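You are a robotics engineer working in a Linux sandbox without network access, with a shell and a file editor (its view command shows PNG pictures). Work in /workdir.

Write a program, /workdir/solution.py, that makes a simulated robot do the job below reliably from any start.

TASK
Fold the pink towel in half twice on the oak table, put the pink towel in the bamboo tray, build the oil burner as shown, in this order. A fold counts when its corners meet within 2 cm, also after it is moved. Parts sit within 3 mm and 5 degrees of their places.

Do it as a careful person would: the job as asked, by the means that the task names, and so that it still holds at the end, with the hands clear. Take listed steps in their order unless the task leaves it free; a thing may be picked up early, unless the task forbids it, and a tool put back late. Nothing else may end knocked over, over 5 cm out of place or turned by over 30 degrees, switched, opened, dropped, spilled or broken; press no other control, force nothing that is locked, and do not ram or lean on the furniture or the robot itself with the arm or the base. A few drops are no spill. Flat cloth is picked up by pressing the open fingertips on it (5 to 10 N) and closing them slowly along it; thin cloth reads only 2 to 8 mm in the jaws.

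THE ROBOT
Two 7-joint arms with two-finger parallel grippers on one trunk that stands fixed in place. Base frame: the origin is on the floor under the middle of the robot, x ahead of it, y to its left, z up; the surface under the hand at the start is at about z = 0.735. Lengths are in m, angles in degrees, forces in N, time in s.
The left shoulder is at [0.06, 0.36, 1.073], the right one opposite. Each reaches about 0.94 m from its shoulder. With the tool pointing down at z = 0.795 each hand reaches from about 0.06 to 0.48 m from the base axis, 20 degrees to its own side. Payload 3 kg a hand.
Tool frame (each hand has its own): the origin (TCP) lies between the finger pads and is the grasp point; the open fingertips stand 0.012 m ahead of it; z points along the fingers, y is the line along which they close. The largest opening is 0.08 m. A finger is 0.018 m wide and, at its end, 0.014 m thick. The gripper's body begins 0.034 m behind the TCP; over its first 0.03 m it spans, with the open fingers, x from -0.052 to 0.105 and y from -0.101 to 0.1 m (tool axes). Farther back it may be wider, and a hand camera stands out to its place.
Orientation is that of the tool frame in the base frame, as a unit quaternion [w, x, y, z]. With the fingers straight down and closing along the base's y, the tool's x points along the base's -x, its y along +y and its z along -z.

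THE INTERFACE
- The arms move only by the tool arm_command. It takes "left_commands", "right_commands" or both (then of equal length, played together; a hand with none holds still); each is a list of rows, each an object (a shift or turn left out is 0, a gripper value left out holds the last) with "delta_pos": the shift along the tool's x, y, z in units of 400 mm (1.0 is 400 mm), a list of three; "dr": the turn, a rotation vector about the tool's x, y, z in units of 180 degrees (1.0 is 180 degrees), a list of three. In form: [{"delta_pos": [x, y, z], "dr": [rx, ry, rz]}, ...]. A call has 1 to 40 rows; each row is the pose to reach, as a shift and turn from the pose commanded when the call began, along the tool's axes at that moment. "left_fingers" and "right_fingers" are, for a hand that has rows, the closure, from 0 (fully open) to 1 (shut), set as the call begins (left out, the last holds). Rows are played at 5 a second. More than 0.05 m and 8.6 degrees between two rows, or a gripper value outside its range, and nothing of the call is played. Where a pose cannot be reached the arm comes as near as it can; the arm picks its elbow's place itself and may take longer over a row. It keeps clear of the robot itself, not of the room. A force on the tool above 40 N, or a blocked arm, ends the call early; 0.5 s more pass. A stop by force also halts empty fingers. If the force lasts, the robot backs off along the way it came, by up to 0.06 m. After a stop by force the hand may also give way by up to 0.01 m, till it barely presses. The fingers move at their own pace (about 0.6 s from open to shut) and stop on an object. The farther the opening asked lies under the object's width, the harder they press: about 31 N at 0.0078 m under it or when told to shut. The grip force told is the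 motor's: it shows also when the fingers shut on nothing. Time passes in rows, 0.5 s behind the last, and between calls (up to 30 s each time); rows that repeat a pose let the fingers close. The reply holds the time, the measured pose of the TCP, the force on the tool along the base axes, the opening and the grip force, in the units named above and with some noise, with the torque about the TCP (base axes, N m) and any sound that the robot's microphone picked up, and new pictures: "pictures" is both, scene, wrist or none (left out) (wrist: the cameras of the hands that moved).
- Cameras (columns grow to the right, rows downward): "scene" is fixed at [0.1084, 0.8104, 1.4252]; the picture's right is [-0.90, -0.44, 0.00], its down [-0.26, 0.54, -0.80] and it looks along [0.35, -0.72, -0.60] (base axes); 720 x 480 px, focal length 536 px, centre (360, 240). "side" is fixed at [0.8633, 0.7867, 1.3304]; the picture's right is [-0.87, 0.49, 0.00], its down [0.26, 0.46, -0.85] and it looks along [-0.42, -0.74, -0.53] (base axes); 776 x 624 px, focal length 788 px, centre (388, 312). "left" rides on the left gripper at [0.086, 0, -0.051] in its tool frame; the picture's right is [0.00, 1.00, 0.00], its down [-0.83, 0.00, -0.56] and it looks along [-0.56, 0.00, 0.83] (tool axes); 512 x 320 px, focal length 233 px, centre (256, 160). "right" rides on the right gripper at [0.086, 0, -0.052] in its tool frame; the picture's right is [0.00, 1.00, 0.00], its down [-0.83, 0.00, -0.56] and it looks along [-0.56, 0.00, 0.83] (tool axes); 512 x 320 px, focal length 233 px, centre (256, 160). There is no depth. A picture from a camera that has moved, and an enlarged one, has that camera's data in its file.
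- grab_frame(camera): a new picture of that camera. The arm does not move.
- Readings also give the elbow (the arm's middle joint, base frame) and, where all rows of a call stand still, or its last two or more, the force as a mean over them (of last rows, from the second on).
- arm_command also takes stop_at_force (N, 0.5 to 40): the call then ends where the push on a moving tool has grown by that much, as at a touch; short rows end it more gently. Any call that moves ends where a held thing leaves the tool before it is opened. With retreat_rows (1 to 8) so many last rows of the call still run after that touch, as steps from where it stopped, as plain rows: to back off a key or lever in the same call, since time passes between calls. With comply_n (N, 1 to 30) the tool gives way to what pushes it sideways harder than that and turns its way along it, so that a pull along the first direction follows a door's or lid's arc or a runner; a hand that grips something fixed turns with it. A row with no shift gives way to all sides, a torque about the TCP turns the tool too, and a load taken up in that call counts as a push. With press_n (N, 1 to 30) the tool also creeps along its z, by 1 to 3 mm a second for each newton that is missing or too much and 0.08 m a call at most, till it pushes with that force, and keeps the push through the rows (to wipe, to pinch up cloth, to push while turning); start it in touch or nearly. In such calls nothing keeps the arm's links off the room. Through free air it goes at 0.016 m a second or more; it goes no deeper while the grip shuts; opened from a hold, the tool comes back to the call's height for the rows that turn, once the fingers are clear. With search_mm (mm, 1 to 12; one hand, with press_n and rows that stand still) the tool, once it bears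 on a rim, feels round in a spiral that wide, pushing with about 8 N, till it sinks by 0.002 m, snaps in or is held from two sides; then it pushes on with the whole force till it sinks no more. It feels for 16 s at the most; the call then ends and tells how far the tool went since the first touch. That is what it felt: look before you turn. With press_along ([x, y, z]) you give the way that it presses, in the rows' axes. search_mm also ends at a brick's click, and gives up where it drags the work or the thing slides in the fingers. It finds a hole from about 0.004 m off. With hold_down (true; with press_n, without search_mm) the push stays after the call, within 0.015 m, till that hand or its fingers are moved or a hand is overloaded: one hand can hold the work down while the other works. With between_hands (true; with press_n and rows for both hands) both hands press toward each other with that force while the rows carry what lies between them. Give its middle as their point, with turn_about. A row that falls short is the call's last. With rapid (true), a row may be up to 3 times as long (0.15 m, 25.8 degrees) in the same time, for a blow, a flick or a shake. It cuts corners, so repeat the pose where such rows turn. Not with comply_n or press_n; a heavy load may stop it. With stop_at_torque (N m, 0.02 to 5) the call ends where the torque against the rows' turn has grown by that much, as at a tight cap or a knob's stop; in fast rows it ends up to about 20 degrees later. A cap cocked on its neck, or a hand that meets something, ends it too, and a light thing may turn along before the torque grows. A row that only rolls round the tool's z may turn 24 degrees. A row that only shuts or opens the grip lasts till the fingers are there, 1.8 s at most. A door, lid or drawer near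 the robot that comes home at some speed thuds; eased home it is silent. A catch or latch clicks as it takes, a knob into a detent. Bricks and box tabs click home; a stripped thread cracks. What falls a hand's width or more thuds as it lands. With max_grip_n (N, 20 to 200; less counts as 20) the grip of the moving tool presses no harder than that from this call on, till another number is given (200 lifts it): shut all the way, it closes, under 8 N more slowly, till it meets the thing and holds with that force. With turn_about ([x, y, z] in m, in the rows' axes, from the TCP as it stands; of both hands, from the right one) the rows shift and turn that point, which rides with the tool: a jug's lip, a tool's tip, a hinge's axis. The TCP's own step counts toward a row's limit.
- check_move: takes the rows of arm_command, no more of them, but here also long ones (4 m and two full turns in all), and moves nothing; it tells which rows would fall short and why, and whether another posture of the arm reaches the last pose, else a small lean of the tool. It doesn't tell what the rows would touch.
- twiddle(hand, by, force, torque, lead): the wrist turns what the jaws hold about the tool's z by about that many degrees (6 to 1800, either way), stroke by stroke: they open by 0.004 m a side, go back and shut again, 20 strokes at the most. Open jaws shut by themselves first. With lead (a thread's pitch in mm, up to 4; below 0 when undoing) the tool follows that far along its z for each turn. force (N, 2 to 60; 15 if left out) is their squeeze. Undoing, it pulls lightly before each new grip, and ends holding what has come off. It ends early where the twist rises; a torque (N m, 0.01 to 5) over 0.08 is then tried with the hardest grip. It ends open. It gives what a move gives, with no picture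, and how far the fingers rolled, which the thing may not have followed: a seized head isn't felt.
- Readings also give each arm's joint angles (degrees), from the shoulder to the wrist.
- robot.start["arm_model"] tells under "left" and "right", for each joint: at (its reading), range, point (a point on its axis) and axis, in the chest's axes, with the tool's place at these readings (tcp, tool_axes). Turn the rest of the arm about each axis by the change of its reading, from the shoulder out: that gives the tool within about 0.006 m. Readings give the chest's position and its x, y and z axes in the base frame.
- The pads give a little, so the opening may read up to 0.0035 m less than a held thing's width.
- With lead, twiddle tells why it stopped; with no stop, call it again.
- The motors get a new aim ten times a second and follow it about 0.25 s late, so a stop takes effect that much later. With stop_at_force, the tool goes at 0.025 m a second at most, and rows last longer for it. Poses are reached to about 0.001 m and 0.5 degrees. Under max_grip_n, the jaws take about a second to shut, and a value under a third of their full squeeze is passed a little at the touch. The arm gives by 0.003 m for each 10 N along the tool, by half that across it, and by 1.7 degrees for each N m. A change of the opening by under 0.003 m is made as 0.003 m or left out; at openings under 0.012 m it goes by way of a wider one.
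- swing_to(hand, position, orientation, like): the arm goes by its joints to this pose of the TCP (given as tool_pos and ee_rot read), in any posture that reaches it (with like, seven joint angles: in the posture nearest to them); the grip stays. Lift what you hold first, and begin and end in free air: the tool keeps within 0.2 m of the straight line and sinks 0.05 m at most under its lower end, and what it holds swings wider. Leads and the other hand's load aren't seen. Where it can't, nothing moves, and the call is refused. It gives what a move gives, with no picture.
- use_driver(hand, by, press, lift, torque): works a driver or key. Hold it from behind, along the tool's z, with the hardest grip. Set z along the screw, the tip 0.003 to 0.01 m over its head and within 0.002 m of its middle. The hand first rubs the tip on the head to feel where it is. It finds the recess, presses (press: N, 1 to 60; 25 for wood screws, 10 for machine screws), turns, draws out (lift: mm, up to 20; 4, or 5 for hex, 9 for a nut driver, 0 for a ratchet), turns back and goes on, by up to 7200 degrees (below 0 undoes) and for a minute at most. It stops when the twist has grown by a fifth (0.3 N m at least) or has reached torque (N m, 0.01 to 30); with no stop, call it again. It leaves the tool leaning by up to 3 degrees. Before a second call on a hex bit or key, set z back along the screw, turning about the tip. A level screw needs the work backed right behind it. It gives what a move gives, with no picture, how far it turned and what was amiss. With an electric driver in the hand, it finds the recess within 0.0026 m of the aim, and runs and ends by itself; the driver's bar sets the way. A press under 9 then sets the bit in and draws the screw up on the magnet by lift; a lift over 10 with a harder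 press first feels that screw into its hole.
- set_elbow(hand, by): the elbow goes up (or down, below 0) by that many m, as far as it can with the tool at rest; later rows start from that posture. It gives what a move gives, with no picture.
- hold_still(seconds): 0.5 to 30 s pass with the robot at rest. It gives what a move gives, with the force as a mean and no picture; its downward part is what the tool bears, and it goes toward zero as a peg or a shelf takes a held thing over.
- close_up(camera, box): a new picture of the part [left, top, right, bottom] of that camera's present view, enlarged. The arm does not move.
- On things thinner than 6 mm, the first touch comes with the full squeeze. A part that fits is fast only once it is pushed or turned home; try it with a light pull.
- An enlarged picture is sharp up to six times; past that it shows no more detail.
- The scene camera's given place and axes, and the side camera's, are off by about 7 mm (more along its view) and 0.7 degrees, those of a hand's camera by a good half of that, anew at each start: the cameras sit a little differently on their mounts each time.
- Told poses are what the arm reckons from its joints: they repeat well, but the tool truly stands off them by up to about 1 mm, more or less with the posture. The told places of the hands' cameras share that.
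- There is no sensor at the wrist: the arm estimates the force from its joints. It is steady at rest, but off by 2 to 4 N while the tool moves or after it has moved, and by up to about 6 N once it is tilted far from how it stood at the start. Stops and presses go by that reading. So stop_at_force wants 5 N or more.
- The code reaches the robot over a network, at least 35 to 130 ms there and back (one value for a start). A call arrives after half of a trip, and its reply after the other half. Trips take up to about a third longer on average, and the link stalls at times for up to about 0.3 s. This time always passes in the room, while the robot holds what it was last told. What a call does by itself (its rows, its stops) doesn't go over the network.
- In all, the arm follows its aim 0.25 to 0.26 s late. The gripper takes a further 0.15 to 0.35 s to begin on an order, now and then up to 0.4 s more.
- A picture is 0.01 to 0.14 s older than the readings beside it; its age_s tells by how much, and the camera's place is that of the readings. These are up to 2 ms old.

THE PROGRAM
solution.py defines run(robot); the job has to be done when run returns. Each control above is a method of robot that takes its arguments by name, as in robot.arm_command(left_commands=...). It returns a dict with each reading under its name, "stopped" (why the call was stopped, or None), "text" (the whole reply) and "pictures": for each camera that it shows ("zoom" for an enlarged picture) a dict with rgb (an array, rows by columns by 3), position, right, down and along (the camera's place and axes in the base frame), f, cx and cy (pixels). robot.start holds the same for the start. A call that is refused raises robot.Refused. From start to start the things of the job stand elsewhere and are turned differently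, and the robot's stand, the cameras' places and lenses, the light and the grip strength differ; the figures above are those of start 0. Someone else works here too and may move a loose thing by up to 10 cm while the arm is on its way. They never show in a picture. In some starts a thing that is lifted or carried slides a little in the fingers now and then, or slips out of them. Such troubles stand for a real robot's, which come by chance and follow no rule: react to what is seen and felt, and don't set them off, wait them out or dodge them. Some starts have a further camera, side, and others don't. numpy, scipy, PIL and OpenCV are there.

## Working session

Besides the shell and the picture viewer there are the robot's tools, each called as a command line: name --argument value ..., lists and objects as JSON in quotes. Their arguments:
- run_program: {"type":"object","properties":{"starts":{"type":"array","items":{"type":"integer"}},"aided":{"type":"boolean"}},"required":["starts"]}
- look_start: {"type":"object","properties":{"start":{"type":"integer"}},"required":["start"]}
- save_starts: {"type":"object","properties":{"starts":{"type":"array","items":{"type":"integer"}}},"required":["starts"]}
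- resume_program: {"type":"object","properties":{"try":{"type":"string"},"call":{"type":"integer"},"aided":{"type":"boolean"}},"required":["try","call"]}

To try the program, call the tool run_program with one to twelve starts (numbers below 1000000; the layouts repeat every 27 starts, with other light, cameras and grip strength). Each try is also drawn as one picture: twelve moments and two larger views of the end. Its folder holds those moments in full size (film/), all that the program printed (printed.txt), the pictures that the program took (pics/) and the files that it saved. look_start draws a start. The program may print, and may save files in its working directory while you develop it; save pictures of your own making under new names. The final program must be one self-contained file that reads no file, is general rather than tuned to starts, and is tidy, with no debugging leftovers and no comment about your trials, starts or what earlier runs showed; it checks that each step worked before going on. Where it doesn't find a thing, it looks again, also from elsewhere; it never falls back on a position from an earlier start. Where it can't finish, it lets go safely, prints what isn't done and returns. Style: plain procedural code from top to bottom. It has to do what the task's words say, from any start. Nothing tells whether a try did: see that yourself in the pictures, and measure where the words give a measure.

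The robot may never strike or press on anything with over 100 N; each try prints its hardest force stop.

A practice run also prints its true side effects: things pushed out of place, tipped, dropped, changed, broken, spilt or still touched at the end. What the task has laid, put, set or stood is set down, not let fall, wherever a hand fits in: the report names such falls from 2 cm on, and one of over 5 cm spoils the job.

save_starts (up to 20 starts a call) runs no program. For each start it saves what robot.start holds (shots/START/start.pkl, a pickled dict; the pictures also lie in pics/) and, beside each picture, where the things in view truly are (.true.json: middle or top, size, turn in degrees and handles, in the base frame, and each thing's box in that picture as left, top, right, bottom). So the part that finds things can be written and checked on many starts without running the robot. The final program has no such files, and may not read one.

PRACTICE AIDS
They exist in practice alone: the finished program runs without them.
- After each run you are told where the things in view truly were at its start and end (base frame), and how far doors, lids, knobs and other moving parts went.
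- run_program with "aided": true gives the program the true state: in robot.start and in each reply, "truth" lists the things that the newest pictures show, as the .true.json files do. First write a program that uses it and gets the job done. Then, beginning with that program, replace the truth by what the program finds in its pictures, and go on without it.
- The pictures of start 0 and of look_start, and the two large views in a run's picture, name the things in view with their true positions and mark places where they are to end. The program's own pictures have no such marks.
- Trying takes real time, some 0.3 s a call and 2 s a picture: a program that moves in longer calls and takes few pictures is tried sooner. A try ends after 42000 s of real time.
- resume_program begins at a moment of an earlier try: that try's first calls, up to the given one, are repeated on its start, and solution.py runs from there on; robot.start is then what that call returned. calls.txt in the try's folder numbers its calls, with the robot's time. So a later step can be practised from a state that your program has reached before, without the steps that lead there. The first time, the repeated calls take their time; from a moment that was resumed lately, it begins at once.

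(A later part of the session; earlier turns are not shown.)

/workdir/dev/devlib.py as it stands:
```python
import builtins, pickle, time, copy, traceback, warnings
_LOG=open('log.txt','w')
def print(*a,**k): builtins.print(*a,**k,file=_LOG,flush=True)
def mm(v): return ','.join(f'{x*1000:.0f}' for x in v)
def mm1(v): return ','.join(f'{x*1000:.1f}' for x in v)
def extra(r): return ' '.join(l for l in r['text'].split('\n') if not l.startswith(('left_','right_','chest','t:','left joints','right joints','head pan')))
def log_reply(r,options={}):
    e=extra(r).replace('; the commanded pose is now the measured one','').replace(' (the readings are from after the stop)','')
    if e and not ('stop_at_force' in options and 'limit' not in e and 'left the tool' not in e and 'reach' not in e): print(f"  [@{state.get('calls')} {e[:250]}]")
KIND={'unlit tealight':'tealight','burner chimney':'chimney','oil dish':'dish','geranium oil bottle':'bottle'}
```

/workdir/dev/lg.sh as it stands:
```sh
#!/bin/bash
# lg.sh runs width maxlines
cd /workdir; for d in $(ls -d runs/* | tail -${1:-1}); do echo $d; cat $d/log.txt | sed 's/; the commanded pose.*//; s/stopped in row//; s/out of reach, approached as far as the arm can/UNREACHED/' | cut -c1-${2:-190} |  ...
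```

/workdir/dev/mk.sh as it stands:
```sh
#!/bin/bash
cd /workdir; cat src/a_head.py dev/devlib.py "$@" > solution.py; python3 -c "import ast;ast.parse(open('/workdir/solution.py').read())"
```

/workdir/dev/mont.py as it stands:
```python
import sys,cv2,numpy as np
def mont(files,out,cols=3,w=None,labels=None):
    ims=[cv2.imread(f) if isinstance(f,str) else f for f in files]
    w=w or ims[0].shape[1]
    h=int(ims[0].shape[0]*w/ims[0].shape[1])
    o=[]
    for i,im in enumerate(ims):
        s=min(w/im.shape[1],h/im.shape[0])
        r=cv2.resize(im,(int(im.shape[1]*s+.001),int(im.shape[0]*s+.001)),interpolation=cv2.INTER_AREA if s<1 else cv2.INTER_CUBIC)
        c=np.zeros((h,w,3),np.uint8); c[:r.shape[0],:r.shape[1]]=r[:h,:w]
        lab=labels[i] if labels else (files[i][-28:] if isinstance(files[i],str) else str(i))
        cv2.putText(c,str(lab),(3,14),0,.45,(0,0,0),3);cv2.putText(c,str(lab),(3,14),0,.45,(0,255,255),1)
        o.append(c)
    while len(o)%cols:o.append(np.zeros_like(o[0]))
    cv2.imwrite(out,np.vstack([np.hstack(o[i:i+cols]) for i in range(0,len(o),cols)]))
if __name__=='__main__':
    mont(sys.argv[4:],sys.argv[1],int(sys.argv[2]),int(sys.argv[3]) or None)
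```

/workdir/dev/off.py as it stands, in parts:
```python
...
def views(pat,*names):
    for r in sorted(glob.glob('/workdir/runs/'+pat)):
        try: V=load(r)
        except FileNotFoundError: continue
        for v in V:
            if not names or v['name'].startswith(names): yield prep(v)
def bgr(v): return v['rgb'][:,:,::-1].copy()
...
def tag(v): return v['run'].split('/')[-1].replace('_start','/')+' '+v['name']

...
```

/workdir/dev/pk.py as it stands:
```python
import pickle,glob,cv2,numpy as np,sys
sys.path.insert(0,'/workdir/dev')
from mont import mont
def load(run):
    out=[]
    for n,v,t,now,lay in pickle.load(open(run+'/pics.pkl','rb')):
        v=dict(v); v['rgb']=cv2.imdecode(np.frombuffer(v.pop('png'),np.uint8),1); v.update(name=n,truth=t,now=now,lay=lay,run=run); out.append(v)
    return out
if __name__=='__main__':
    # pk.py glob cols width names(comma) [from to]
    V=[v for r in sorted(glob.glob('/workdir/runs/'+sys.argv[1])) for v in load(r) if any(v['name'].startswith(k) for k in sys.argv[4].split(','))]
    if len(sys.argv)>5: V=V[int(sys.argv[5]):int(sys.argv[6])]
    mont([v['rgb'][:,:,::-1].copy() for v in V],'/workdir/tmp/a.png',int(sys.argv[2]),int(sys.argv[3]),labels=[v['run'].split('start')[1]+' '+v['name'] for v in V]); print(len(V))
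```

run_program --starts '[2,8]' --aided true

```text
start 2: the program ran to its end; ended at 242 s after 138 calls; force stops 0; side effects: none; picture: runs/026_start2/film.png
truly, at the start (base frame, m): pink towel middle [0.55, -0.074, 0.754], its own corners [[0.551, -0.006, 0.738], [0.428, -0.101, 0.738], [0.634, -0.185, 0.74], [0.641, 0.035, 0.741]], 34% lying open; oak table top [0.685, -0.09, 0.735], turned -90.0 degrees; bamboo tray top [0.545, -0.435, 0.74], turned -90.0 degrees; burner base middle [0.613, 0.245, 0.746], turned -90.0 degrees; unlit tealight middle [0.49, 0.094, 0.743], turned -142.0 degrees; burner chimney middle [0.748, 0.223, 0.769], turned -14.0 degrees; oil dish middle [0.482, 0.295, 0.749], turned 95.0 degrees; geranium oil bottle middle [0.432, 0.41, 0.765], turned -139.0 degrees; geranium oil bottle middle [0.462, 0.034, 0.765], turned 160.0 degrees; burner parts tray middle [0.535, 0.255, 0.739], turned -90.0 degrees; bamboo tray middle [0.545, -0.435, 0.745], turned -90.0 degrees; oil burner leaflet middle [0.824, -0.043, 0.868], turned -93.0 degrees
truly, at the end (base frame, m): pink towel middle [0.519, -0.1, 0.74], its own corners [[0.374, 0.091, 0.739], [0.442, -0.253, 0.741], [0.662, -0.272, 0.738], [0.661, 0.09, 0.738]], 86% lying open; oak table top [0.685, -0.09, 0.735], turned -90.0 degrees; bamboo tray top [0.545, -0.435, 0.74], turned -90.0 degrees; burner base middle [0.613, 0.245, 0.746], turned -90.0 degrees; unlit tealight middle [0.486, 0.188, 0.747], turned 98.0 degrees; burner chimney middle [0.748, 0.223, 0.769], turned -14.0 degrees; oil dish middle [0.482, 0.295, 0.749], turned 95.0 degrees; geranium oil bottle middle [0.432, 0.41, 0.765], turned -139.0 degrees; geranium oil bottle middle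 [0.527, 0.387, 0.765], turned 160.0 degrees; bamboo tray middle [0.545, -0.435, 0.745], turned -90.0 degrees; burner parts tray middle [0.535, 0.255, 0.739], turned -90.0 degrees

start 8: the program ran to its end; ended at 418 s after 233 calls; force stops 2, the hardest at 40 N; side effects: none; picture: runs/026_start8/film.png
truly, at the start (base frame, m): pink towel middle [0.531, -0.011, 0.754], its own corners [[0.498, 0.057, 0.738], [0.431, -0.084, 0.738], [0.66, -0.074, 0.739], [0.541, 0.123, 0.738]], 33% lying open; oak table top [0.635, -0.04, 0.735], turned -90.0 degrees; bamboo tray top [0.495, -0.385, 0.74], turned -90.0 degrees; burner base middle [0.563, 0.295, 0.746], turned -90.0 degrees; unlit tealight middle [0.483, 0.228, 0.747], turned -147.0 degrees; burner chimney middle [0.391, 0.335, 0.773], turned -169.0 degrees; oil dish middle [0.396, 0.109, 0.745], turned 22.0 degrees; geranium oil bottle middle [0.681, 0.257, 0.765], turned 138.0 degrees; geranium oil bottle middle [0.33, 0.258, 0.765], turned 41.0 degrees; burner parts tray middle [0.485, 0.305, 0.739], turned -90.0 degrees; oil burner leaflet middle [0.848, -0.075, 0.868], turned -93.0 degrees; bamboo tray middle [0.495, -0.385, 0.745], turned -90.0 degrees
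truly, at the end (base frame, m): pink towel middle [0.469, -0.267, 0.756], its own corners [[0.362, -0.311, 0.743], [0.34, -0.264, 0.747], [0.341, -0.26, 0.741], [0.583, -0.443, 0.755]], 32% lying open; oak table top [0.635, -0.04, 0.735], turned -90.0 degrees; bamboo tray top [0.495, -0.385, 0.74], turned -90.0 degrees; burner base middle [0.563, 0.299, 0.746], turned -90.0 degrees; unlit tealight middle [0.562, 0.299, 0.755], turned -57.0 degrees; burner chimney middle [0.563, 0.299, 0.781], turned -169.0 degrees; oil dish middle [0.562, 0.299, 0.818], turned 32.0 degrees; geranium oil bottle middle [0.562, 0.238, 0.777], turned 108.0 degrees; geranium oil bottle middle [0.564, 0.359, 0.777], turned 71.0 degrees; face scrub tube middle [0.564, -0.812, 1.125], turned -179.0 degrees; bamboo tray middle [0.495, -0.385, 0.745], turned -90.0 degrees; face scrub tube middle [0.647, -0.81, 1.125], turned -179.0 degrees; burner parts tray middle [0.485, 0.305, 0.739], turned -90.0 degrees; day cream jar middle [0.349, -0.822, 1.077], turned -179.0 degrees; face scrub tube middle [0.726, -0.81, 1.125], turned 179.0 degrees; face scrub tube middle [0.562, -0.871, 1.125], turned -178.0 degrees
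```

```bash
cd /workdir && dev/lg.sh 2 200 48
```

```text
runs/026_start2
survey [0.74 0.96 0.88] layout 2 table 1,-2 bamboo 1,-1 leaflet 2,-0
@18 parts [0.98 0.98 0.54 0.87 0.85 0.81 0.6 ]
@21 tealight l yaws 70,-50 pitch 20 dz -0.4 @33 bottle l yaws -40,-40 pitch -0 dz 0.0 @47 t=83.3 spread: open 0.34 180,83 57,-12 263,-96 270,124
  hem 2.28 239,-128 273,122 len 253 q 0.68 0.80 flat False hands 2
  l shift -2,3 (0.7) @56 bite gap 4.1 z 750
  r shift -1,8 (0.9) @65 bite gap 8.9 z 751
  @68 taut 309 gaps 4.1,8.1
@76 t=144.0 spread: open 0.87 4,181 71,-164 291,-184 289,178
  hem 3.26 306,-198 293,178 len 376 q 0.44 0.74 flat False hands 1
@83 t=154.8 spread: open 0.87 3,181 71,-164 291,-183 289,179
  hem 3.48 307,-197 292,178 len 376 q 0.44 0.97 flat False hands 1
@90 t=165.9 spread: open 0.86 3,180 71,-164 291,-183 289,179
  hem 3.47 307,-198 292,179 len 377 q 0.42 0.95 flat False hands 1
@97 t=176.5 spread: open 0.86 3,180 71,-164 291,-183 290,179
  hem 3.48 307,-198 293,178 len 376 q 0.47 0.92 flat False hands 1
@104 t=187.3 spread: open 0.86 3,180 71,-164 291,-183 290,179
  hem 3.22 303,-191 295,179 len 371 q 0.41 0.73 flat False hands 1
@111 t=197.9 spread: open 0.86 3,180 71,-164 291,-184 290,179
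  hem 3.37 300,-193 292,179 len 372 q 0.33 0.95 flat False hands 1
@118 t=208.4 spread: open 0.86 3,180 71,-164 291,-184 290,179
  hem 3.51 302,-192 292,178 len 370 q 0.42 1.00 flat False hands 1
@125 t=219.0 spread: open 0.86 3,180 71,-164 291,-183 290,179
  hem 3.59 309,-198 292,177 len 375 q 0.48 1.00 flat False hands 1
@132 t=229.7 spread: open 0.86 3,180 71,-164 291,-183 290,179
  hem 3.49 306,-198 291,178 len 376 q 0.42 0.97 flat False hands 1
Not done: the towel could not be spread and folded
END t 242.0 calls 138
runs/026_start8
survey [0.87 0.94 0.89] layout 8 table 1,2 bamboo 1,1 leaflet 2,-0
@18 parts [0.97 0.99 0.75 0.78 0.93 0.67 0.67]
@21 bottle l yaws -50,0 pitch 20 dz 0.6 @33 dish l yaws -40,-40 pitch 10 dz 0.2 @47 t=83.4 spread: open 0.33 169,94 102,-47 331,-37 212,160
  hem 1.81 317,-78 214,159 len 258 q 0.55 0.70 flat False hands 2
  l shift 0,-0 (1.0) @56 bite gap 0.0 z 753
  l shift 1,4 (0.8) @65 bite gap 3.1 z 751
  r shift -1,6 (1.4) @74 bite gap 7.9 z 752
  @77 taut 311 gaps 2.6,4.6
@85 t=162.9 spread: open 0.89 -8,154 24,-216 293,-134 288,169
  hem 3.76 -5,153 24,-218 len 373 q 1.00 0.84 flat True hands 2
  l shift -2,0 (0.8) @95 edge gap 6.4 z 750
  r shift -1,-1 (0.7) @104 edge gap 5.4 z 750
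  @106 taut 367 gaps 5.8,5.3
  half ['13,185 err -2,-0', '9,-209 err -2,1']
@117 STRIP top-bottom L 6,-9,20 R -4,2,6
  box 409,152 fill 0.96
  r shift 1,2 (0.3) @126 edge gap 6.8 z 753
@132 PACKET spread 12 : -5,0,6 1,-6,11 2,6,24 | centre-tray -87,222
  box 214,159 fill 0.90
  r shift -2,1 (0.8)   [@136 stops so far: 1, the hardest at 40 N  8 (right hand): the force on the tool passed its limit at 40 N]
  [@137 stops so far: 2, the hardest at 40 N  2 (right hand): the force on the tool passed its limit at 40 N]
  [@138 stops so far: 2, the hardest at 40 N]
  [@139 stops so far: 2, the hardest at 40 N]
  [@140 stops so far: 2, the hardest at 40 N]
  [@141 stops so far: 2, the hardest at 40 N]
@141 bite gap 6.5 z 760
  [@142 stops so far: 2, the hardest at 40 N]
  [@143 stops so far: 2, the hardest at 40 N]
  [@144 stops so far: 2, the hardest at 40 N]
  [@145 stops so far: 2, the hardest at 40 N]
  [@146 stops so far: 2, the hardest at 40 N]
@147 TRAY spread 303 : 21,-51,2 -1,-4,6 242,-183,14 | centre-tray -27,117
  [@148 stops so far: 2, the hardest at 40 N]
@149 TRAY spread 303 : 21,-51,2 -1,-4,6 242,-183,14 | centre-tray -27,117
  [@150 stops so far: 2, the hardest at 40 N]
@151 TRAY spread 303 : 21,-51,2 -1,-4,6 242,-183,14 | centre-tray -27,117
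  box 311,196 fill 0.57
  [@152 stops so far: 2, the hardest at 40 N]
  [@153 stops so far: 2, the hardest at 40 N]
  [@155 stops so far: 2, the hardest at 40 N]
  [@157 stops so far: 2, the hardest at 40 N]
  [@159 stops so far: 2, the hardest at 40 N]
@160 parts [0.97 0.99 0.74 0.84 0.93 0.67 0.64]
  [@161 stops so far: 2, the hardest at 40 N]
[base 0.89 0.8]@162 tealight l yaws -110,-20 pitch -0   [@163 stops so far: 2, the hardest at 40 N]
  [@165 stops so far: 2, the hardest at 40 N]
  [@168 stops so far: 2, the hardest at 40 N]
  [@169 stops so far: 2, the hardest at 40 N]
```

```bash
cd /workdir && sed -i "s/'head pan')))/'head pan','stops so far')))/" dev/devlib.py && grep -v "stops so far" runs/026_start8/log.txt | tail -12 | cut -c1-250; python3 - <<'E'
import sys; sys.path.insert(0,'/workdir/dev')
from off import *
V=[v for v in views('026_start2','spread')][:2]+[v for v in views('026_start8','spread','half','strip','top','packet')][1:]+[v for v in views('026_start8','hover')][-1:]
mont([bgr(v) for v in V],'tmp/a.png',3,512,labels=[tag(v) for v in V])
E
```

```text
@141 bite gap 6.5 z 760
@147 TRAY spread 303 : 21,-51,2 -1,-4,6 242,-183,14 | centre-tray -27,117
@149 TRAY spread 303 : 21,-51,2 -1,-4,6 242,-183,14 | centre-tray -27,117
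@151 TRAY spread 303 : 21,-51,2 -1,-4,6 242,-183,14 | centre-tray -27,117
  box 311,196 fill 0.57
@160 parts [0.97 0.99 0.74 0.84 0.93 0.67 0.64]
[base 0.89 1.1]  tealight seat off 0.3 q 0.92 true: tilt 0 foot 0.747 r 1
[base 0.71 0.8]  chimney seat off 0.2 q 0.36 true: tilt 0 foot 0.747 r 0
[base 0.66 0.7]  dish seat off 0.2 q 0.58 true: tilt 0 foot 0.808 r 0
[base 0.53 1.3]  bottle seat off 2.4 q 0.61 true: tilt 0 foot 0.747 r 61
[base 0.42 1.3]  bottle seat off 0.8 q 0.63 true: tilt 0 foot 0.747 r 60
END t 417.8 calls 233
```

View /workdir/tmp/a.png

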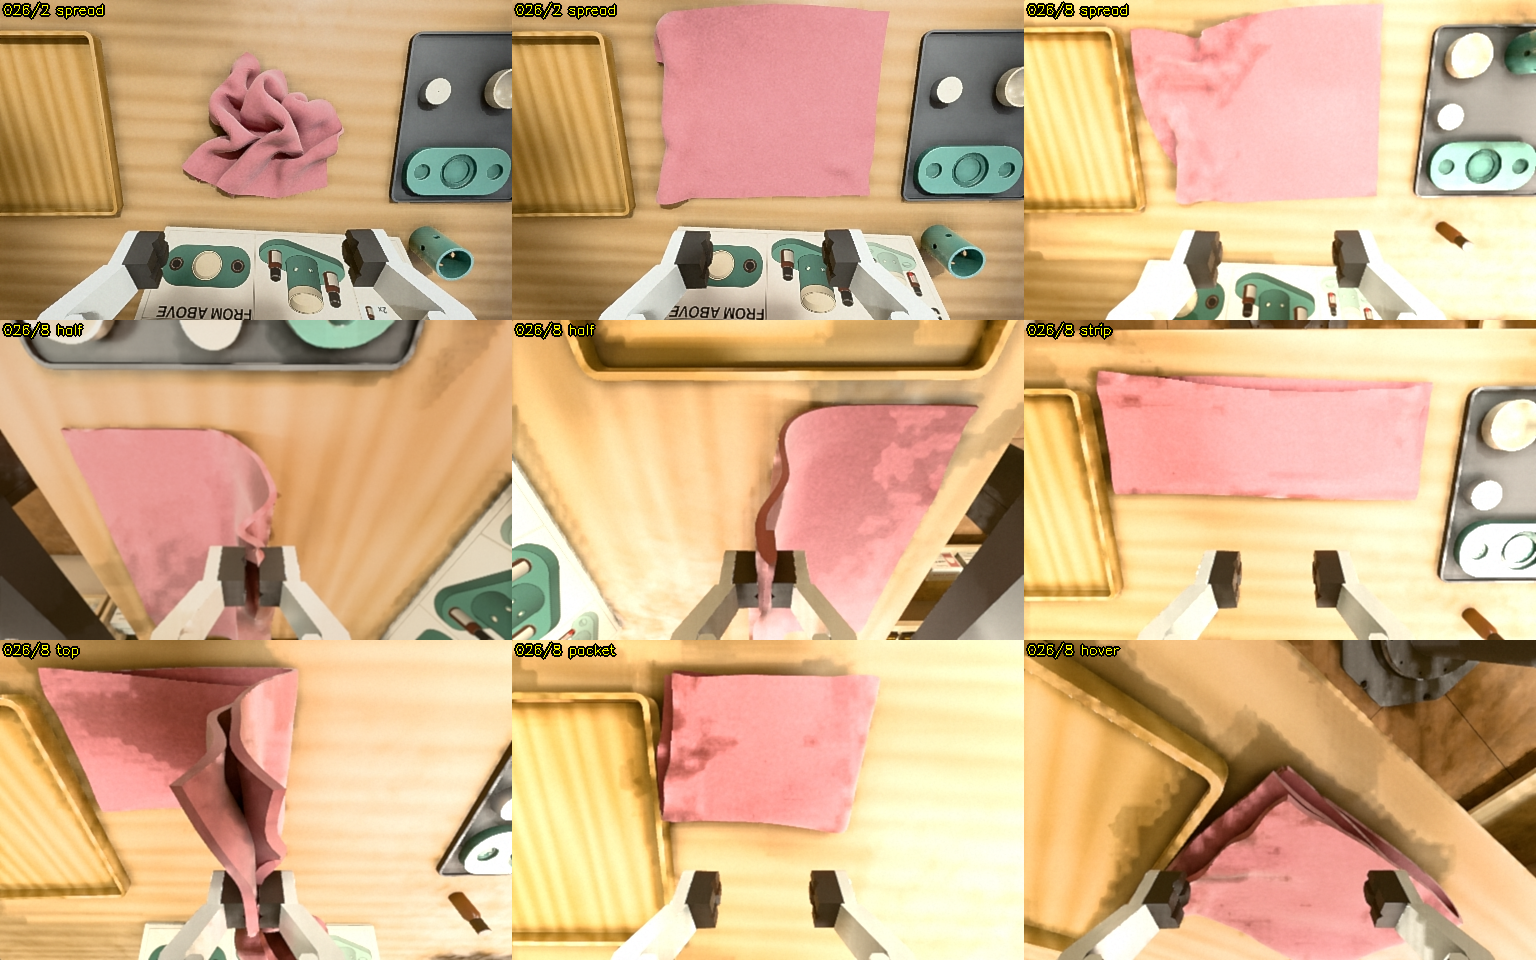

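```bash
cd /workdir && ls && wc -l src/*.py dev/*.py && cat dev/full.sh && cat src/a_head.py src/b_motion.py
```

```text
dev
pics
runs
shots
solution.py
src
start0
tmp
    38 src/a_head.py
   242 src/b_motion.py
   149 src/c_see.py
   202 src/d_fit.py
   122 src/e_survey.py
   213 src/f_parts.py
   298 src/g_towel.py
    14 src/h_main.py
    31 dev/aid.py
    59 dev/b1.py
    83 dev/c0.py
    14 dev/c1.py
     6 dev/calls.py
    24 dev/col.py
    10 dev/devlib.py
    18 dev/e1.py
    33 dev/e10.py
    16 dev/e11.py
    11 dev/e12.py
     9 dev/e13.py
    15 dev/e14.py
    27 dev/e2.py
    20 dev/e3.py
    23 dev/e4.py
    16 dev/e5.py
    23 dev/e6.py
    30 dev/e7.py
    52 dev/e8.py
    23 dev/e9.py
    29 dev/free.py
    58 dev/hooks.py
   137 dev/k1.py
    41 dev/kit.py
    40 dev/lay.py
     1 dev/layouts.py
    52 dev/lib0.py
    17 dev/mont.py
    40 dev/off.py
    13 dev/pk.py
    37 dev/room.py
    12 dev/show.py
    12 dev/t1.py
    13 dev/t10.py
    38 dev/t2.py
    15 dev/t3.py
    21 dev/t4.py
    31 dev/t5.py
    19 dev/t6.py
    12 dev/t7.py
    22 dev/t8.py
    12 dev/t9.py
    14 dev/tl.py
    12 dev/x1.py
    29 dev/x2.py
    12 dev/x3.py
    13 dev/x4.py
     8 dev/x5.py
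  2581 total
#!/bin/bash
cd /workdir; dev/mk.sh src/[b-h]_*.py dev/layouts.py dev/hooks.py "$@"
"""Fold a towel twice, lay it in the bamboo tray, then build the oil burner."""
import cv2
import numpy as np
from scipy import ndimage, optimize, spatial
from scipy.spatial.transform import Rotation

HANDS = ('left', 'right')
SIDE = {'left': 1, 'right': -1}
OTHER = {'left': 'right', 'right': 'left'}
TABLE = 0.735
UP = np.array([0.0, 0.0, 1.0])
ORIGIN = np.zeros(3)
CAMERA = np.array([0.086, 0.0, -0.0515])
CELL = 0.002
TEAL = (-1.3, 2, 0)

# The towel's sides, and how far from its corners it is pinched.
LONG, SHORT, INSET = 0.394, 0.292, 0.02

# Radius and height of each part, the radius where it is gripped, how far under its top the grasp point lies,
# and the mix of red, green and blue in which it is brighter than its surroundings.
PARTS = {
    'tealight': dict(radius=0.019, height=0.016, held=0.019, depth=-0.002, colour=(0, 0, 1)),
    'chimney': dict(radius=0.029, height=0.068, held=0.029, depth=0.010, colour=TEAL),
    'dish': dict(radius=0.029, height=0.021, held=0.029, depth=0.002, colour=(0, 0, 1)),
    'bottle': dict(radius=0.0125, height=0.061, held=0.010, depth=0.004),
}

ORDER = ('tealight', 'chimney', 'dish', 'bottle', 'bottle')

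state = {}
world = {}


class Trouble(Exception):
    """A step that cannot be finished."""


# ---------------------------------------------------------------- geometry

def unit(v):
    v = np.asarray(v, float)
    return v / np.linalg.norm(v)


def at(p, z):
    return np.array([p[0], p[1], z], float)


def heading(degrees):
    return np.array([np.cos(np.radians(degrees)), np.sin(np.radians(degrees)), 0.0])


def bearing(v):
    return np.degrees(np.arctan2(v[1], v[0]))


def apart(a, b):
    return float(np.hypot(a[0] - b[0], a[1] - b[1]))


def down(yaw=0.0, pitch=0.0):
    """Fingers down. At yaw 0 the camera is on the robot's side; at pitch 34 it looks straight down."""
    return Rotation.from_euler('ZY', [yaw, 180 + pitch], degrees=True).as_matrix()


def leaned(R, toward, degrees):
    """The orientation R with the top of the hand leaned toward a level direction."""
    return Rotation.from_rotvec(np.cross(UP, unit(at(toward, 0))) * np.radians(degrees)).as_matrix() @ R


def yaw_of(hand, R):
    """The hand's yaw, counted within the range of its wrist."""
    middle = -60 * SIDE[hand]
    return middle + (bearing(R[:, 1]) - 90 - middle + 180) % 360 - 180


def ring(centre, radius, count=16):
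    angles = np.linspace(0, 2 * np.pi, count, endpoint=False)
    return np.asarray(centre, float) + radius * np.stack([np.cos(angles), np.sin(angles), 0 * angles], 1)


def outline(corners, count=20):
    return np.concatenate([np.linspace(a, b, count, endpoint=False)
                           for a, b in zip(corners, np.roll(corners, -1, 0))])


def rectangle(centre, yaw, length, width):
    u, v = heading(yaw) * length / 2, heading(yaw + 90) * width / 2
    return np.asarray(centre, float) + np.array([u + v, -u + v, -u - v, u - v])


def inside(points, centre, yaw, length, width):
    """How far points lie inside a rectangle; below 0 outside it."""
    offset = np.asarray(points)[..., :2] - centre[:2]
    return np.minimum(length / 2 - np.abs(offset @ heading(yaw)[:2]), width / 2 - np.abs(offset @ heading(yaw + 90)[:2]))


# ---------------------------------------------------------------- moving

def call(name, **arguments):
    reply = getattr(state['robot'], name)(**arguments)
    if 'left_tool_pos' in reply:
        state['now'] = reply
    return reply


def pose(hand):
    w, x, y, z = state['now'][hand + '_ee_rot']
    return np.array(state['now'][hand + '_tool_pos']), Rotation.from_quat([x, y, z, w]).as_matrix()


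def gap(hand):
    return state['now'][hand + '_finger_gap']


def arrived(hand, p, R):
    p0, R0 = pose(hand)
    return np.linalg.norm(p - p0) < 0.004 and Rotation.from_matrix(R0.T @ R).magnitude() < np.radians(2)


def play(paths, openings=None, **options):
    """Play a list of poses for each hand. True if nothing stopped them and the last one was reached."""
    count = len(next(iter(paths.values())))
    for first in range(0, count, 40):
        arguments = dict(options)
        for hand, path in paths.items():
            p0, R0 = pose(hand)
            arguments[hand + '_commands'] = [
                {'delta_pos': (R0.T @ (p - p0) / 0.4).tolist(),
                 'dr': (Rotation.from_matrix(R0.T @ R).as_rotvec() / np.pi).tolist()}
                for p, R in path[first:first + 40]]
            if openings and hand in openings:
                arguments[hand + '_fingers'] = float(np.clip(1 - openings[hand] / 0.08, 0, 1))
        reply = call('arm_command', **arguments)
        log_reply(reply, options)  # DEV
        ends = {hand: path[:first + 40][-1] for hand, path in paths.items()}
        if reply['stopped'] or ('press_n' not in options and not all(arrived(hand, *ends[hand]) for hand in ends)):
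            return False
    return True


def between(hand, a, b, share):
    """The pose part way from a to b; the wrist turns the way that its range allows."""
    yaws = [yaw_of(hand, R) for R in (a[1], b[1])]
    tilts = [Rotation.from_matrix(down(yaw).T @ R).as_rotvec() for yaw, R in zip(yaws, (a[1], b[1]))]
    tilt = Rotation.from_rotvec(tilts[0] + (tilts[1] - tilts[0]) * share).as_matrix()
    return a[0] + (b[0] - a[0]) * share, down(yaws[0] + (yaws[1] - yaws[0]) * share) @ tilt


def move(*stops, step=0.045, rest=0, openings=None, **options):
    """Go along straight lines through stops, each a dict of hand: (position, orientation)."""
    last = {hand: pose(hand) for hand in stops[0]}
    paths = {hand: [] for hand in last}
    for stop in stops:
        count = 1
        for hand, (p, R) in stop.items():
            half = between(hand, last[hand], (p, R), 0.5)[1]
            turn = sum(np.degrees(Rotation.from_matrix(half.T @ end).magnitude()) for end in (last[hand][1], R))
            count = max(count, int(np.ceil(max(np.linalg.norm(p - last[hand][0]) / step, turn / 7.8))))
        for hand in stop:
            paths[hand] += [between(hand, last[hand], stop[hand], (k + 1) / count) for k in range(count)]
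        last = stop
    return play({hand: path + path[-1:] * rest for hand, path in paths.items()}, openings, **options)


def stay(hands, rows=1, openings=None, **options):
    return play({hand: [pose(hand)] * rows for hand in hands}, openings, **options)


def strain(hand, p, R):
    """How far a pose lies outside the arm's easy range (m); 0 within it."""
    shoulder = np.array([0.06, 0.36 * SIDE[hand], 1.073])
    flange = p - 0.207 * R[:, 2] - shoulder
    along = flange @ R[:, 2]
    span = np.hypot(along, np.linalg.norm(flange - along * R[:, 2]) - 0.088)
    turn = SIDE[hand] * (yaw_of(hand, R) - bearing(p - shoulder))
    return max(0, 0.245 - span, span - 0.70, (turn - 105) / 1000, (-195 - turn) / 1000)


def parking(hand):
    return np.array([0.52, (0.46 if hand == 'left' else -0.46), 1.1]), down(-60 * SIDE[hand])


def crossing_room(hand, goal, z, points, load):
    """The least room that the hand and the part in it have on the way to a goal at the height z."""
    ends = [(at(p, max(p[2], z)), R) for p, R in (pose(hand), goal)]
    room = 1.0
    for share in np.linspace(0, 1, 21)[1:-1]:
        p, R = between(hand, *ends, share)
        room = min(room, clearance(p, R, gap(hand), points))
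        if load:
            shape = PARTS[load['kind']]
            high = points[(points[:, 2] > p[2] - shape['height'] - 0.012) & (points[:, 2] < p[2])]
            room = min(room, np.linalg.norm((high - p)[:, :2], axis=1).min(initial=1) - shape['radius'])
    return room


def travel(goals, height=0.92, openings=None, rest=0, load=None):
    """Rise to this height, or higher if something is in the way, cross over and come down to the goals."""
    if 'bamboo' in world:
        points = obstacles(load)
        height = max(np.arange(height, 1.1, 0.015), default=height,
                     key=lambda z: min(0.015, *(crossing_room(hand, goals[hand], z, points, load) for hand in goals)))
    up, over = {}, {}
    for hand, (p, R) in goals.items():
        p0, R0 = pose(hand)
        up[hand] = at(p0, max(p0[2], height)), R0
        over[hand] = at(p, max(p[2], height)), R
    stops = [stop for stop, before in ((up, {h: pose(h) for h in goals}), (over, up), (goals, over))
             if stop is over or any(np.linalg.norm(stop[h][0] - before[h][0]) > 0.001 for h in goals)]
    return move(*stops, step=0.03 if load else 0.045, openings=openings, rest=rest)


def rise(hands, by):
    return move({hand: (pose(hand)[0] + UP * by, pose(hand)[1]) for hand in hands}, step=0.025)


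def park(*hands):
    away = {hand: parking(hand) for hand in hands if np.linalg.norm(pose(hand)[0] - parking(hand)[0]) > 0.02}
    if away:
        travel(away, 0.95)


# ---------------------------------------------------------------- keeping clear

def leaflet_points(margin=0.0):
    """Points on the face of the leaflet, which leans back from its foot."""
    centre, yaw = world['leaflet']
    foot = centre + np.linspace(-0.21 - margin, 0.21 + margin, 30)[:, None] * heading(yaw + 90)
    return np.concatenate([foot + rise * (UP + 0.45 * heading(yaw)) for rise in np.arange(0, 0.28 + margin, 0.015)])


def obstacles(skip=None):
    """Points on everything that a hand must not touch."""
    front, middle = world['front'], world['middle']
    heights = np.arange(0.75, 1.25, 0.03)
    points = [[(front - 0.01, y, z) for y in middle + np.arange(0.59, 0.85, 0.03) for z in heights],
              [(x, middle + 0.59, z) for x in front - np.arange(0.01, 0.3, 0.03) for z in heights],
              outline(rectangle(*world['bamboo'], 0.28, 0.226), 30)]
    for z in heights[:12]:
        points += [ring((0.06, y, z), 0.09) for y in (0.36, -0.36)]
    points += [leaflet_points(), world.get('heap', np.empty((0, 3)))]
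    if 'tray' in world:
        points.append(outline(rectangle(*world['tray'], 0.268, 0.218), 30))
    if 'base' in world:
        points.append(base_outline(*world['base']))
    for part in world.get('parts', []):
        if part is not skip:
            shape = PARTS[part['kind']]
            points += [ring(part['foot'] + UP * shape['height'] * share, shape['radius']) for share in (0.4, 0.7, 1)]
    return np.concatenate(points)


def clearance(p, R, opening, points):
    """The least distance from the hand at this pose to the points and to the table."""
    inner = opening / 2
    boxes = np.array([
        [(-0.009, inner, -0.012), (0.009, inner + 0.014, 0.012)],
        [(-0.011, inner, -0.04), (0.011, inner + 0.026, -0.012)],
        [(-0.052, 0, -0.11), (0.035, 0.101, -0.034)],
        [(0.0, 0, -0.11), (0.11, 0.025, -0.034)],
        [(-0.08, 0, -0.3), (0.08, 0.08, -0.11)]])
    local = (points - p) @ R
    local = local[np.abs(local).max(1) < 0.33]
    local[:, 1] = np.abs(local[:, 1])
    outside = np.maximum(np.maximum(boxes[:, :1] - local, local - boxes[:, 1:]), 0)
    lowest = min(p[2] + R[2] @ (x, y, -0.034) for x, y in ((-0.052, 0.1), (-0.052, -0.1), (0.11, 0.025), (0.11, -0.025)))
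    return min(np.linalg.norm(outside, axis=2).min(initial=1.0), lowest - TABLE)


def base_outline(centre, yaw, count=12):
    """Points round the top edge of the burner's base."""
    u, v = heading(yaw), heading(yaw + 90)
    angles = np.linspace(-np.pi / 2, np.pi / 2, count)[:, None]
    half = np.concatenate([0.045 * u + 0.04 * (np.cos(angles) * u + np.sin(angles) * v),
                           np.linspace(0.04, -0.04, count // 2)[:, None] * u + 0.04 * v])
    return centre + np.concatenate([half, -half])
```

```bash
cd /workdir && cat src/g_towel.py src/h_main.py
```

```text
# ---------------------------------------------------------------- handling the towel

def fold_place():
    """The middle of the near edge of the place where the towel is folded, beside the bamboo tray."""
    right = world['bamboo'][0][1] + 0.15
    reach = [0.05 + np.sqrt(max(0, 0.315 ** 2 - (y - 0.36) ** 2)) for y in (-right - INSET, right + LONG - INSET)]
    return np.array([max(world['front'] + 0.025, *reach), right + LONG / 2, TABLE])


def see_towel(near, distance, name, z=TABLE + 0.003):
    """The towel's whole outline, looking from farther off or from elsewhere where need be."""
    for _ in range(4):
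        edge, whole = towel_outline(look_at('right', near, distance, name), z)
        if whole:
            return edge
        near = fold_place() + (0.15, 0, 0) if edge is None else edge.mean(0)
        distance = min(distance + 0.06, 0.48)
    if edge is None:
        raise Trouble('the towel was not found')
    return edge


def across(direction, near_yaw):
    """The orientation, nearest to a yaw, in which the fingers close along a direction."""
    return down(near_yaw + (bearing(direction) - near_yaw) % 180 - 90)


def gripping(hands):
    return all(gap(hand) > 0.0015 for hand in hands)


def marks_near(edge, p):
    return edge[np.linalg.norm((edge - p)[:, :2], axis=1) < 0.03]


def press_on(hand, p, R, opening, force, marks):
    """Press the open fingers down at p, shifted as a close look shows these marks of the outline to be.

    False, with nothing touched, if the outline is no longer there."""
    if not travel({hand: (at(p, 0.81), R)}, 0.86, {hand: opening}, rest=1):
        return False
    edge = towel_outline(snap(hand, 'hover'), marks[0, 2])[0]
    if edge is None:
        return False
    tree, shift = spatial.cKDTree(edge), np.zeros(3)
    for _ in range(15):
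        misses, nearest = tree.query(marks + shift)
        shift = (edge[nearest] - marks).mean(0)
    note_shift(hand, shift, misses)  # DEV
    if np.linalg.norm(shift) > 0.025 or np.median(misses) > 0.006:
        return False
    move({hand: (at(p + shift, 0.795), R)})
    move({hand: (p + shift + UP * 0.004, R)}, step=0.005, stop_at_force=8)
    stay([hand], 3, press_n=force)
    return True


def pinch_edge(hand, p, out, R, marks, opening=0.04, lean=5, beyond=0.005):
    """Take flat cloth by its edge at p: the inner finger pins it while the outer one scoops the edge up against it."""
    if not press_on(hand, at(p - (opening / 2 - beyond) * out, 0.751), leaned(R, out, lean), opening, 6, marks):
        return False
    stroke = (opening - 0.012) / 3.2
    for k in (1, 2, 3):
        p, R = pose(hand)
        play({hand: [(p - out * stroke * share, R) for share in (0.25, 0.5)]}, {hand: opening - k * stroke}, press_n=6)
    stay([hand], 1, {hand: 0}, press_n=6, max_grip_n=200)
    note_grip('edge', hand)  # DEV
    return gripping([hand])


def bite(hand, p, R, opening, marks):
    """Take a corner of cloth between fingers that stand on the table on both sides of it."""
    if not press_on(hand, at(p, 0.748), R, opening, 5, marks):
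        return False
    for step in np.arange(opening - 0.015, 0.025, -0.015):
        stay([hand], 1, {hand: step}, press_n=5)
    stay([hand], 1, {hand: 0}, press_n=5, max_grip_n=200)
    note_grip('bite', hand)  # DEV
    return gripping([hand])


def release(hands, opening=0.05):
    stay(hands, 1, dict.fromkeys(hands, opening))
    rise(hands, 0.08)


def slide_towel(edge, goal):
    """Drag the whole towel under a light press, so that its middle comes to the goal."""
    p, R = at(edge.mean(0), 0.81), down()
    travel({'right': (p, R)}, 0.88, {'right': 0.06})
    move({'right': (at(p, 0.75), R)}, step=0.005, stop_at_force=6)
    stay(['right'], 3, press_n=4)
    move({'right': (at(goal, pose('right')[0][2]), R)}, step=0.012, press_n=4)
    rise(['right'], 0.08)


def plan_hem(edge, flat_allowed):
    """How the hands take the corners of the likeliest hem; None if they have no room.

    Returns whether the hem lies flat, and for each hand the corner's tip, the hem's and the side's direction
    from there, the orientation for taking it and the one for holding it."""
    points, quality = obstacles(), dict(outline_corners(edge))
    pairs = hem_pairs(edge)
    for score, first, second in pairs:
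        if score < pairs[0][0] - 0.3:
            break
        (a, a_hem, a_side), (b, b_side, b_hem) = corner_at(edge, first), corner_at(edge, second)
        chord = unit(b - a)
        ends = sorted([(a, a_hem, a_side), (b, b_hem, b_side)], key=lambda end: -end[0][1])
        turn = bearing(ends[0][0] - ends[1][0]) - 90
        flat = (flat_allowed and apart(a, b) > 0.33 and min(quality[first], quality[second]) > 0.8
                and min(a_hem @ chord, -b_hem @ chord) > 0.9)
        grasps = {}
        for hand, (tip, hem, side) in zip(HANDS, ends):
            hold, inward = down(turn - 90 * SIDE[hand]), hem if flat else unit(hem + side)
            take, p = across(np.cross(inward, UP), turn - 90 * SIDE[hand]), tip + INSET * inward
            if on_table(p) and all(strain(hand, at(p, 0.79), R) < 0.01 and clearance(at(p, 0.752), R, 0.05, points) > 0.002
                                   for R in (take, hold)):
                grasps[hand] = tip, hem, side, take, hold
        note_hem(score, a, b, flat, quality[first], quality[second], grasps)  # DEV
        if len(grasps) == 2 and apart(a, b) > 0.21:
            return flat, grasps
    return None


def take_hem(edge, flat, grasps):
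    """Take the two corners of a hem, one after the other."""
    park('right')
    for hand, (tip, hem, side, take, hold) in grasps.items():
        marks, out = marks_near(edge, tip), -unit(side - (side @ hem) * hem)
        for attempt in range(3):
            if flat:
                taken = pinch_edge(hand, tip + INSET * hem, out, take, marks)
            else:
                depth = (0.02, 0.014, 0.028)[attempt]
                taken = bite(hand, tip + depth * unit(hem + side), take, 2 * depth + 0.016, marks)
            if taken or pose(hand)[0][2] > 0.8:
                break
            release([hand])
        if not taken:
            return False
        if not flat:
            move({hand: (pose(hand)[0] + UP * 0.012, hold)})
    return gripping(HANDS)


def both_hands(depth, half, z):
    """Both hands over the folding place with the towel between them, this far behind its near edge."""
    return {hand: (at(fold_place() + (depth, SIDE[hand] * half, 0), z), down(-90 * SIDE[hand])) for hand in HANDS}


def hang_towel():
    """Lift the towel till it hangs free and draw it taut. Returns half the hands' distance, or None after a slip."""
    half = apart(pose('left')[0], pose('right')[0]) / 2
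    lifted = {hand: (at(pose(hand)[0], 0.8), pose(hand)[1]) for hand in HANDS}
    if not (move(lifted, both_hands(0.1, half, 0.95), both_hands(0.1, half, 1.07), step=0.035) and gripping(HANDS)):
        return None
    move(both_hands(0.1, 0.24, 1.07), step=0.004, stop_at_force=6)
    note_grip('taut', 'left')  # DEV
    return apart(pose('left')[0], pose('right')[0]) / 2 - 0.004 if gripping(HANDS) else None


def put_back():
    """After a slip, lay down on the table what a hand still holds."""
    holding = [hand for hand in HANDS if gripping([hand])]
    if len(holding) == 1 and pose(holding[0])[0][2] > 0.86:
        hand = holding[0]
        travel({OTHER[hand]: parking(OTHER[hand])}, 0.95, {OTHER[hand]: 0.08})
        move({hand: both_hands(0.12, -0.1, 1.12)[hand]}, {hand: both_hands(0.12, 0.17, 0.8)[hand]}, step=0.03)
    if holding:
        move({hand: (at(pose(hand)[0], 0.775), pose(hand)[1]) for hand in holding}, step=0.02)
    release(HANDS)


def lay_half(half):
    """Lay the lower half of the hanging towel on the table, its free hem toward the robot."""
    return (move(both_hands(-0.02, half, 1.05), step=0.03, rest=3)
            and move(both_hands(0.015, half, 1.015), both_hands(0.181, half, 0.875), step=0.025) and gripping(HANDS))


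def lay_rest(half):
    room = min(leaflet_points()[:, 0]) - fold_place()[0]
    depth = min(0.26, room - 0.11)
    move(both_hands(depth, half, 0.81), both_hands(depth, half, 0.775), step=0.025)
    release(HANDS)


def free_corners(half):
    """The two corners of the hem that lies on the table, as the hands' cameras see them; None unless it lies flat."""
    corners = [corner_near(towel_outline(snap(hand, 'half'))[0], fold_place() + (0, SIDE[hand] * (half + INSET), 0), 0.05)
               for hand in HANDS]
    note_half(corners)  # DEV
    if any(corner is None for corner in corners) or abs(apart(corners[0][0], corners[1][0]) - LONG) > 0.012:
        return None
    return corners[0][0], corners[1][0]


def fold_over(half, left, right):
    """Bring the held hem down on the one that lies on the table, let go and stroke it home."""
    along = unit(left - right)
    back = np.cross(along, UP)

    def hem(short, z):
        return {hand: (at((left + right) / 2 + SIDE[hand] * half * along + short * back, z), across(back, -90 * SIDE[hand]))
                for hand in HANDS}

    if not (move(hem(0.13, 0.862), hem(0.08, 0.815), hem(0.03, 0.772), step=0.02) and gripping(HANDS)):
        return put_back()
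    move(hem(0.022, 0.77), hem(0.015, 0.768), step=0.008, openings=dict.fromkeys(HANDS, 0.032))
    move(hem(-0.03, 0.772), step=0.012)
    move(hem(-0.04, 0.84))


def measures(edge, length, width):
    """Whether an outline is that of a neat rectangle of this size."""
    _, sides, fill = box_of(edge)
    note_box(sides, fill)  # DEV
    return -0.015 < sides[0] - length < 0.025 and -0.015 < sides[1] - width < 0.02 and fill > 0.88


def fold_once():
    """Spread the towel and fold its long hems together. Returns the outline of the strip."""
    place, misses = fold_place(), 0
    for _ in range(10):
        edge = see_towel(place + (0.14, 0, 0), 0.38, 'spread')
        plan = plan_hem(edge, misses < 2)
        if plan is None:
            slide_towel(edge, place + (edge[:, 0].mean() - edge[:, 0].min(), 0, 0))
            continue
        flat = plan[0]
        if not take_hem(edge, *plan):
            misses += 1
            release(HANDS)
            continue
        misses, half = 0, hang_towel()
        if half is None or not lay_half(half):
            put_back()
            continue
        corners = free_corners(half) if flat and abs(half + INSET - LONG / 2) < 0.012 else None
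        if corners is None:
            lay_rest(half)
            continue
        fold_over(half, *corners)
        edge = see_towel(place + (0.07, 0, 0), 0.3, 'strip', TABLE + 0.006)
        if measures(edge, LONG, SHORT / 2):
            return edge
    raise Trouble('the towel could not be spread and folded')


def fold_again(edge):
    """Take the strip by the middle of its left end and lay that on its right end. Returns the new outline."""
    hand = 'right'
    for _ in range(4):
        corner, _, _, left = box_of(edge)[0]
        along = unit(left - corner)
        back, R = np.cross(along, UP), across(along, 0)
        spot = edge[np.argmin(np.linalg.norm((edge - left - 0.07 * back)[:, :2], axis=1))]
        depth = (spot - corner) @ back

        def end(short, z):
            return {hand: (at(corner + depth * back + short * along, z), R)}

        if pinch_edge(hand, spot, along, R, marks_near(edge, spot), 0.044, 8, 0.007) and gap(hand) > 0.0055:
            lifted = {hand: (at(pose(hand)[0] - 0.005 * along, 0.785), R)}
            if move(lifted, end(0.3, 0.86), end(0.19, 0.915), step=0.025) and gripping([hand]):
                snap(hand, 'top')  # DEV
                move(end(0.11, 0.85), end(0.045, 0.782), step=0.02)
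                move(end(0.035, 0.78), end(0.015, 0.778), end(-0.03, 0.782), end(-0.04, 0.84), step=0.015, openings={hand: 0.04})
                return see_towel(corner + 0.07 * back + 0.1 * along, 0.25, 'packet', TABLE + 0.012)
        release([hand])
        edge = see_towel(edge.mean(0), 0.3, 'strip', TABLE + 0.006)
        if not measures(edge, LONG, SHORT / 2):
            break
    return edge


def put_in_tray(edge):
    """Bite the corner where all four layers end and draw the folded towel into the tray, turning it to fit."""
    hand, (centre, _) = 'right', world['bamboo']
    tip, ahead, behind = corner_near(edge, box_of(edge)[0][0], 0.05)
    inward = unit(ahead + behind)
    p, R = at(tip + 0.031 * inward, 0.748), across(np.cross(inward, UP), bearing(inward))
    if not bite(hand, p, R, 0.08, marks_near(edge, tip)):
        return
    move({hand: (at(p, 0.795), R)}, step=0.01)
    way = ((-0.115, 0.125, 0.805, 70), (-0.065, 0.06, 0.805, 115), (0.0, -0.005, 0.8, 135), (0.08, -0.05, 0.77, 135))
    move(*({hand: (at(centre + (x, y, 0), z), down(yaw))} for x, y, z, yaw in way), step=0.015)
    release([hand], 0.07)
    edge = see_towel(centre, 0.3, 'tray', TABLE + 0.017)
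    measures(edge, LONG / 2, SHORT / 2)


def fold_towel():
    edge = fold_again(fold_once())
    measures(edge, LONG / 2, SHORT / 2)
    put_in_tray(edge)


def run(robot):
    state.update(robot=robot, now=robot.start)
    try:
        survey()
        find_parts()
        heap = see_towel(fold_place() + (0.17, 0, 0), 0.38, 'heap')
        world['heap'] = np.concatenate([heap[::3] + UP * z for z in (0.005, 0.025)])
        make_room()
        del world['heap']
        fold_towel()
        build_burner()
    except Trouble as trouble:
        print('Not done:', trouble)
    park(*HANDS)
```

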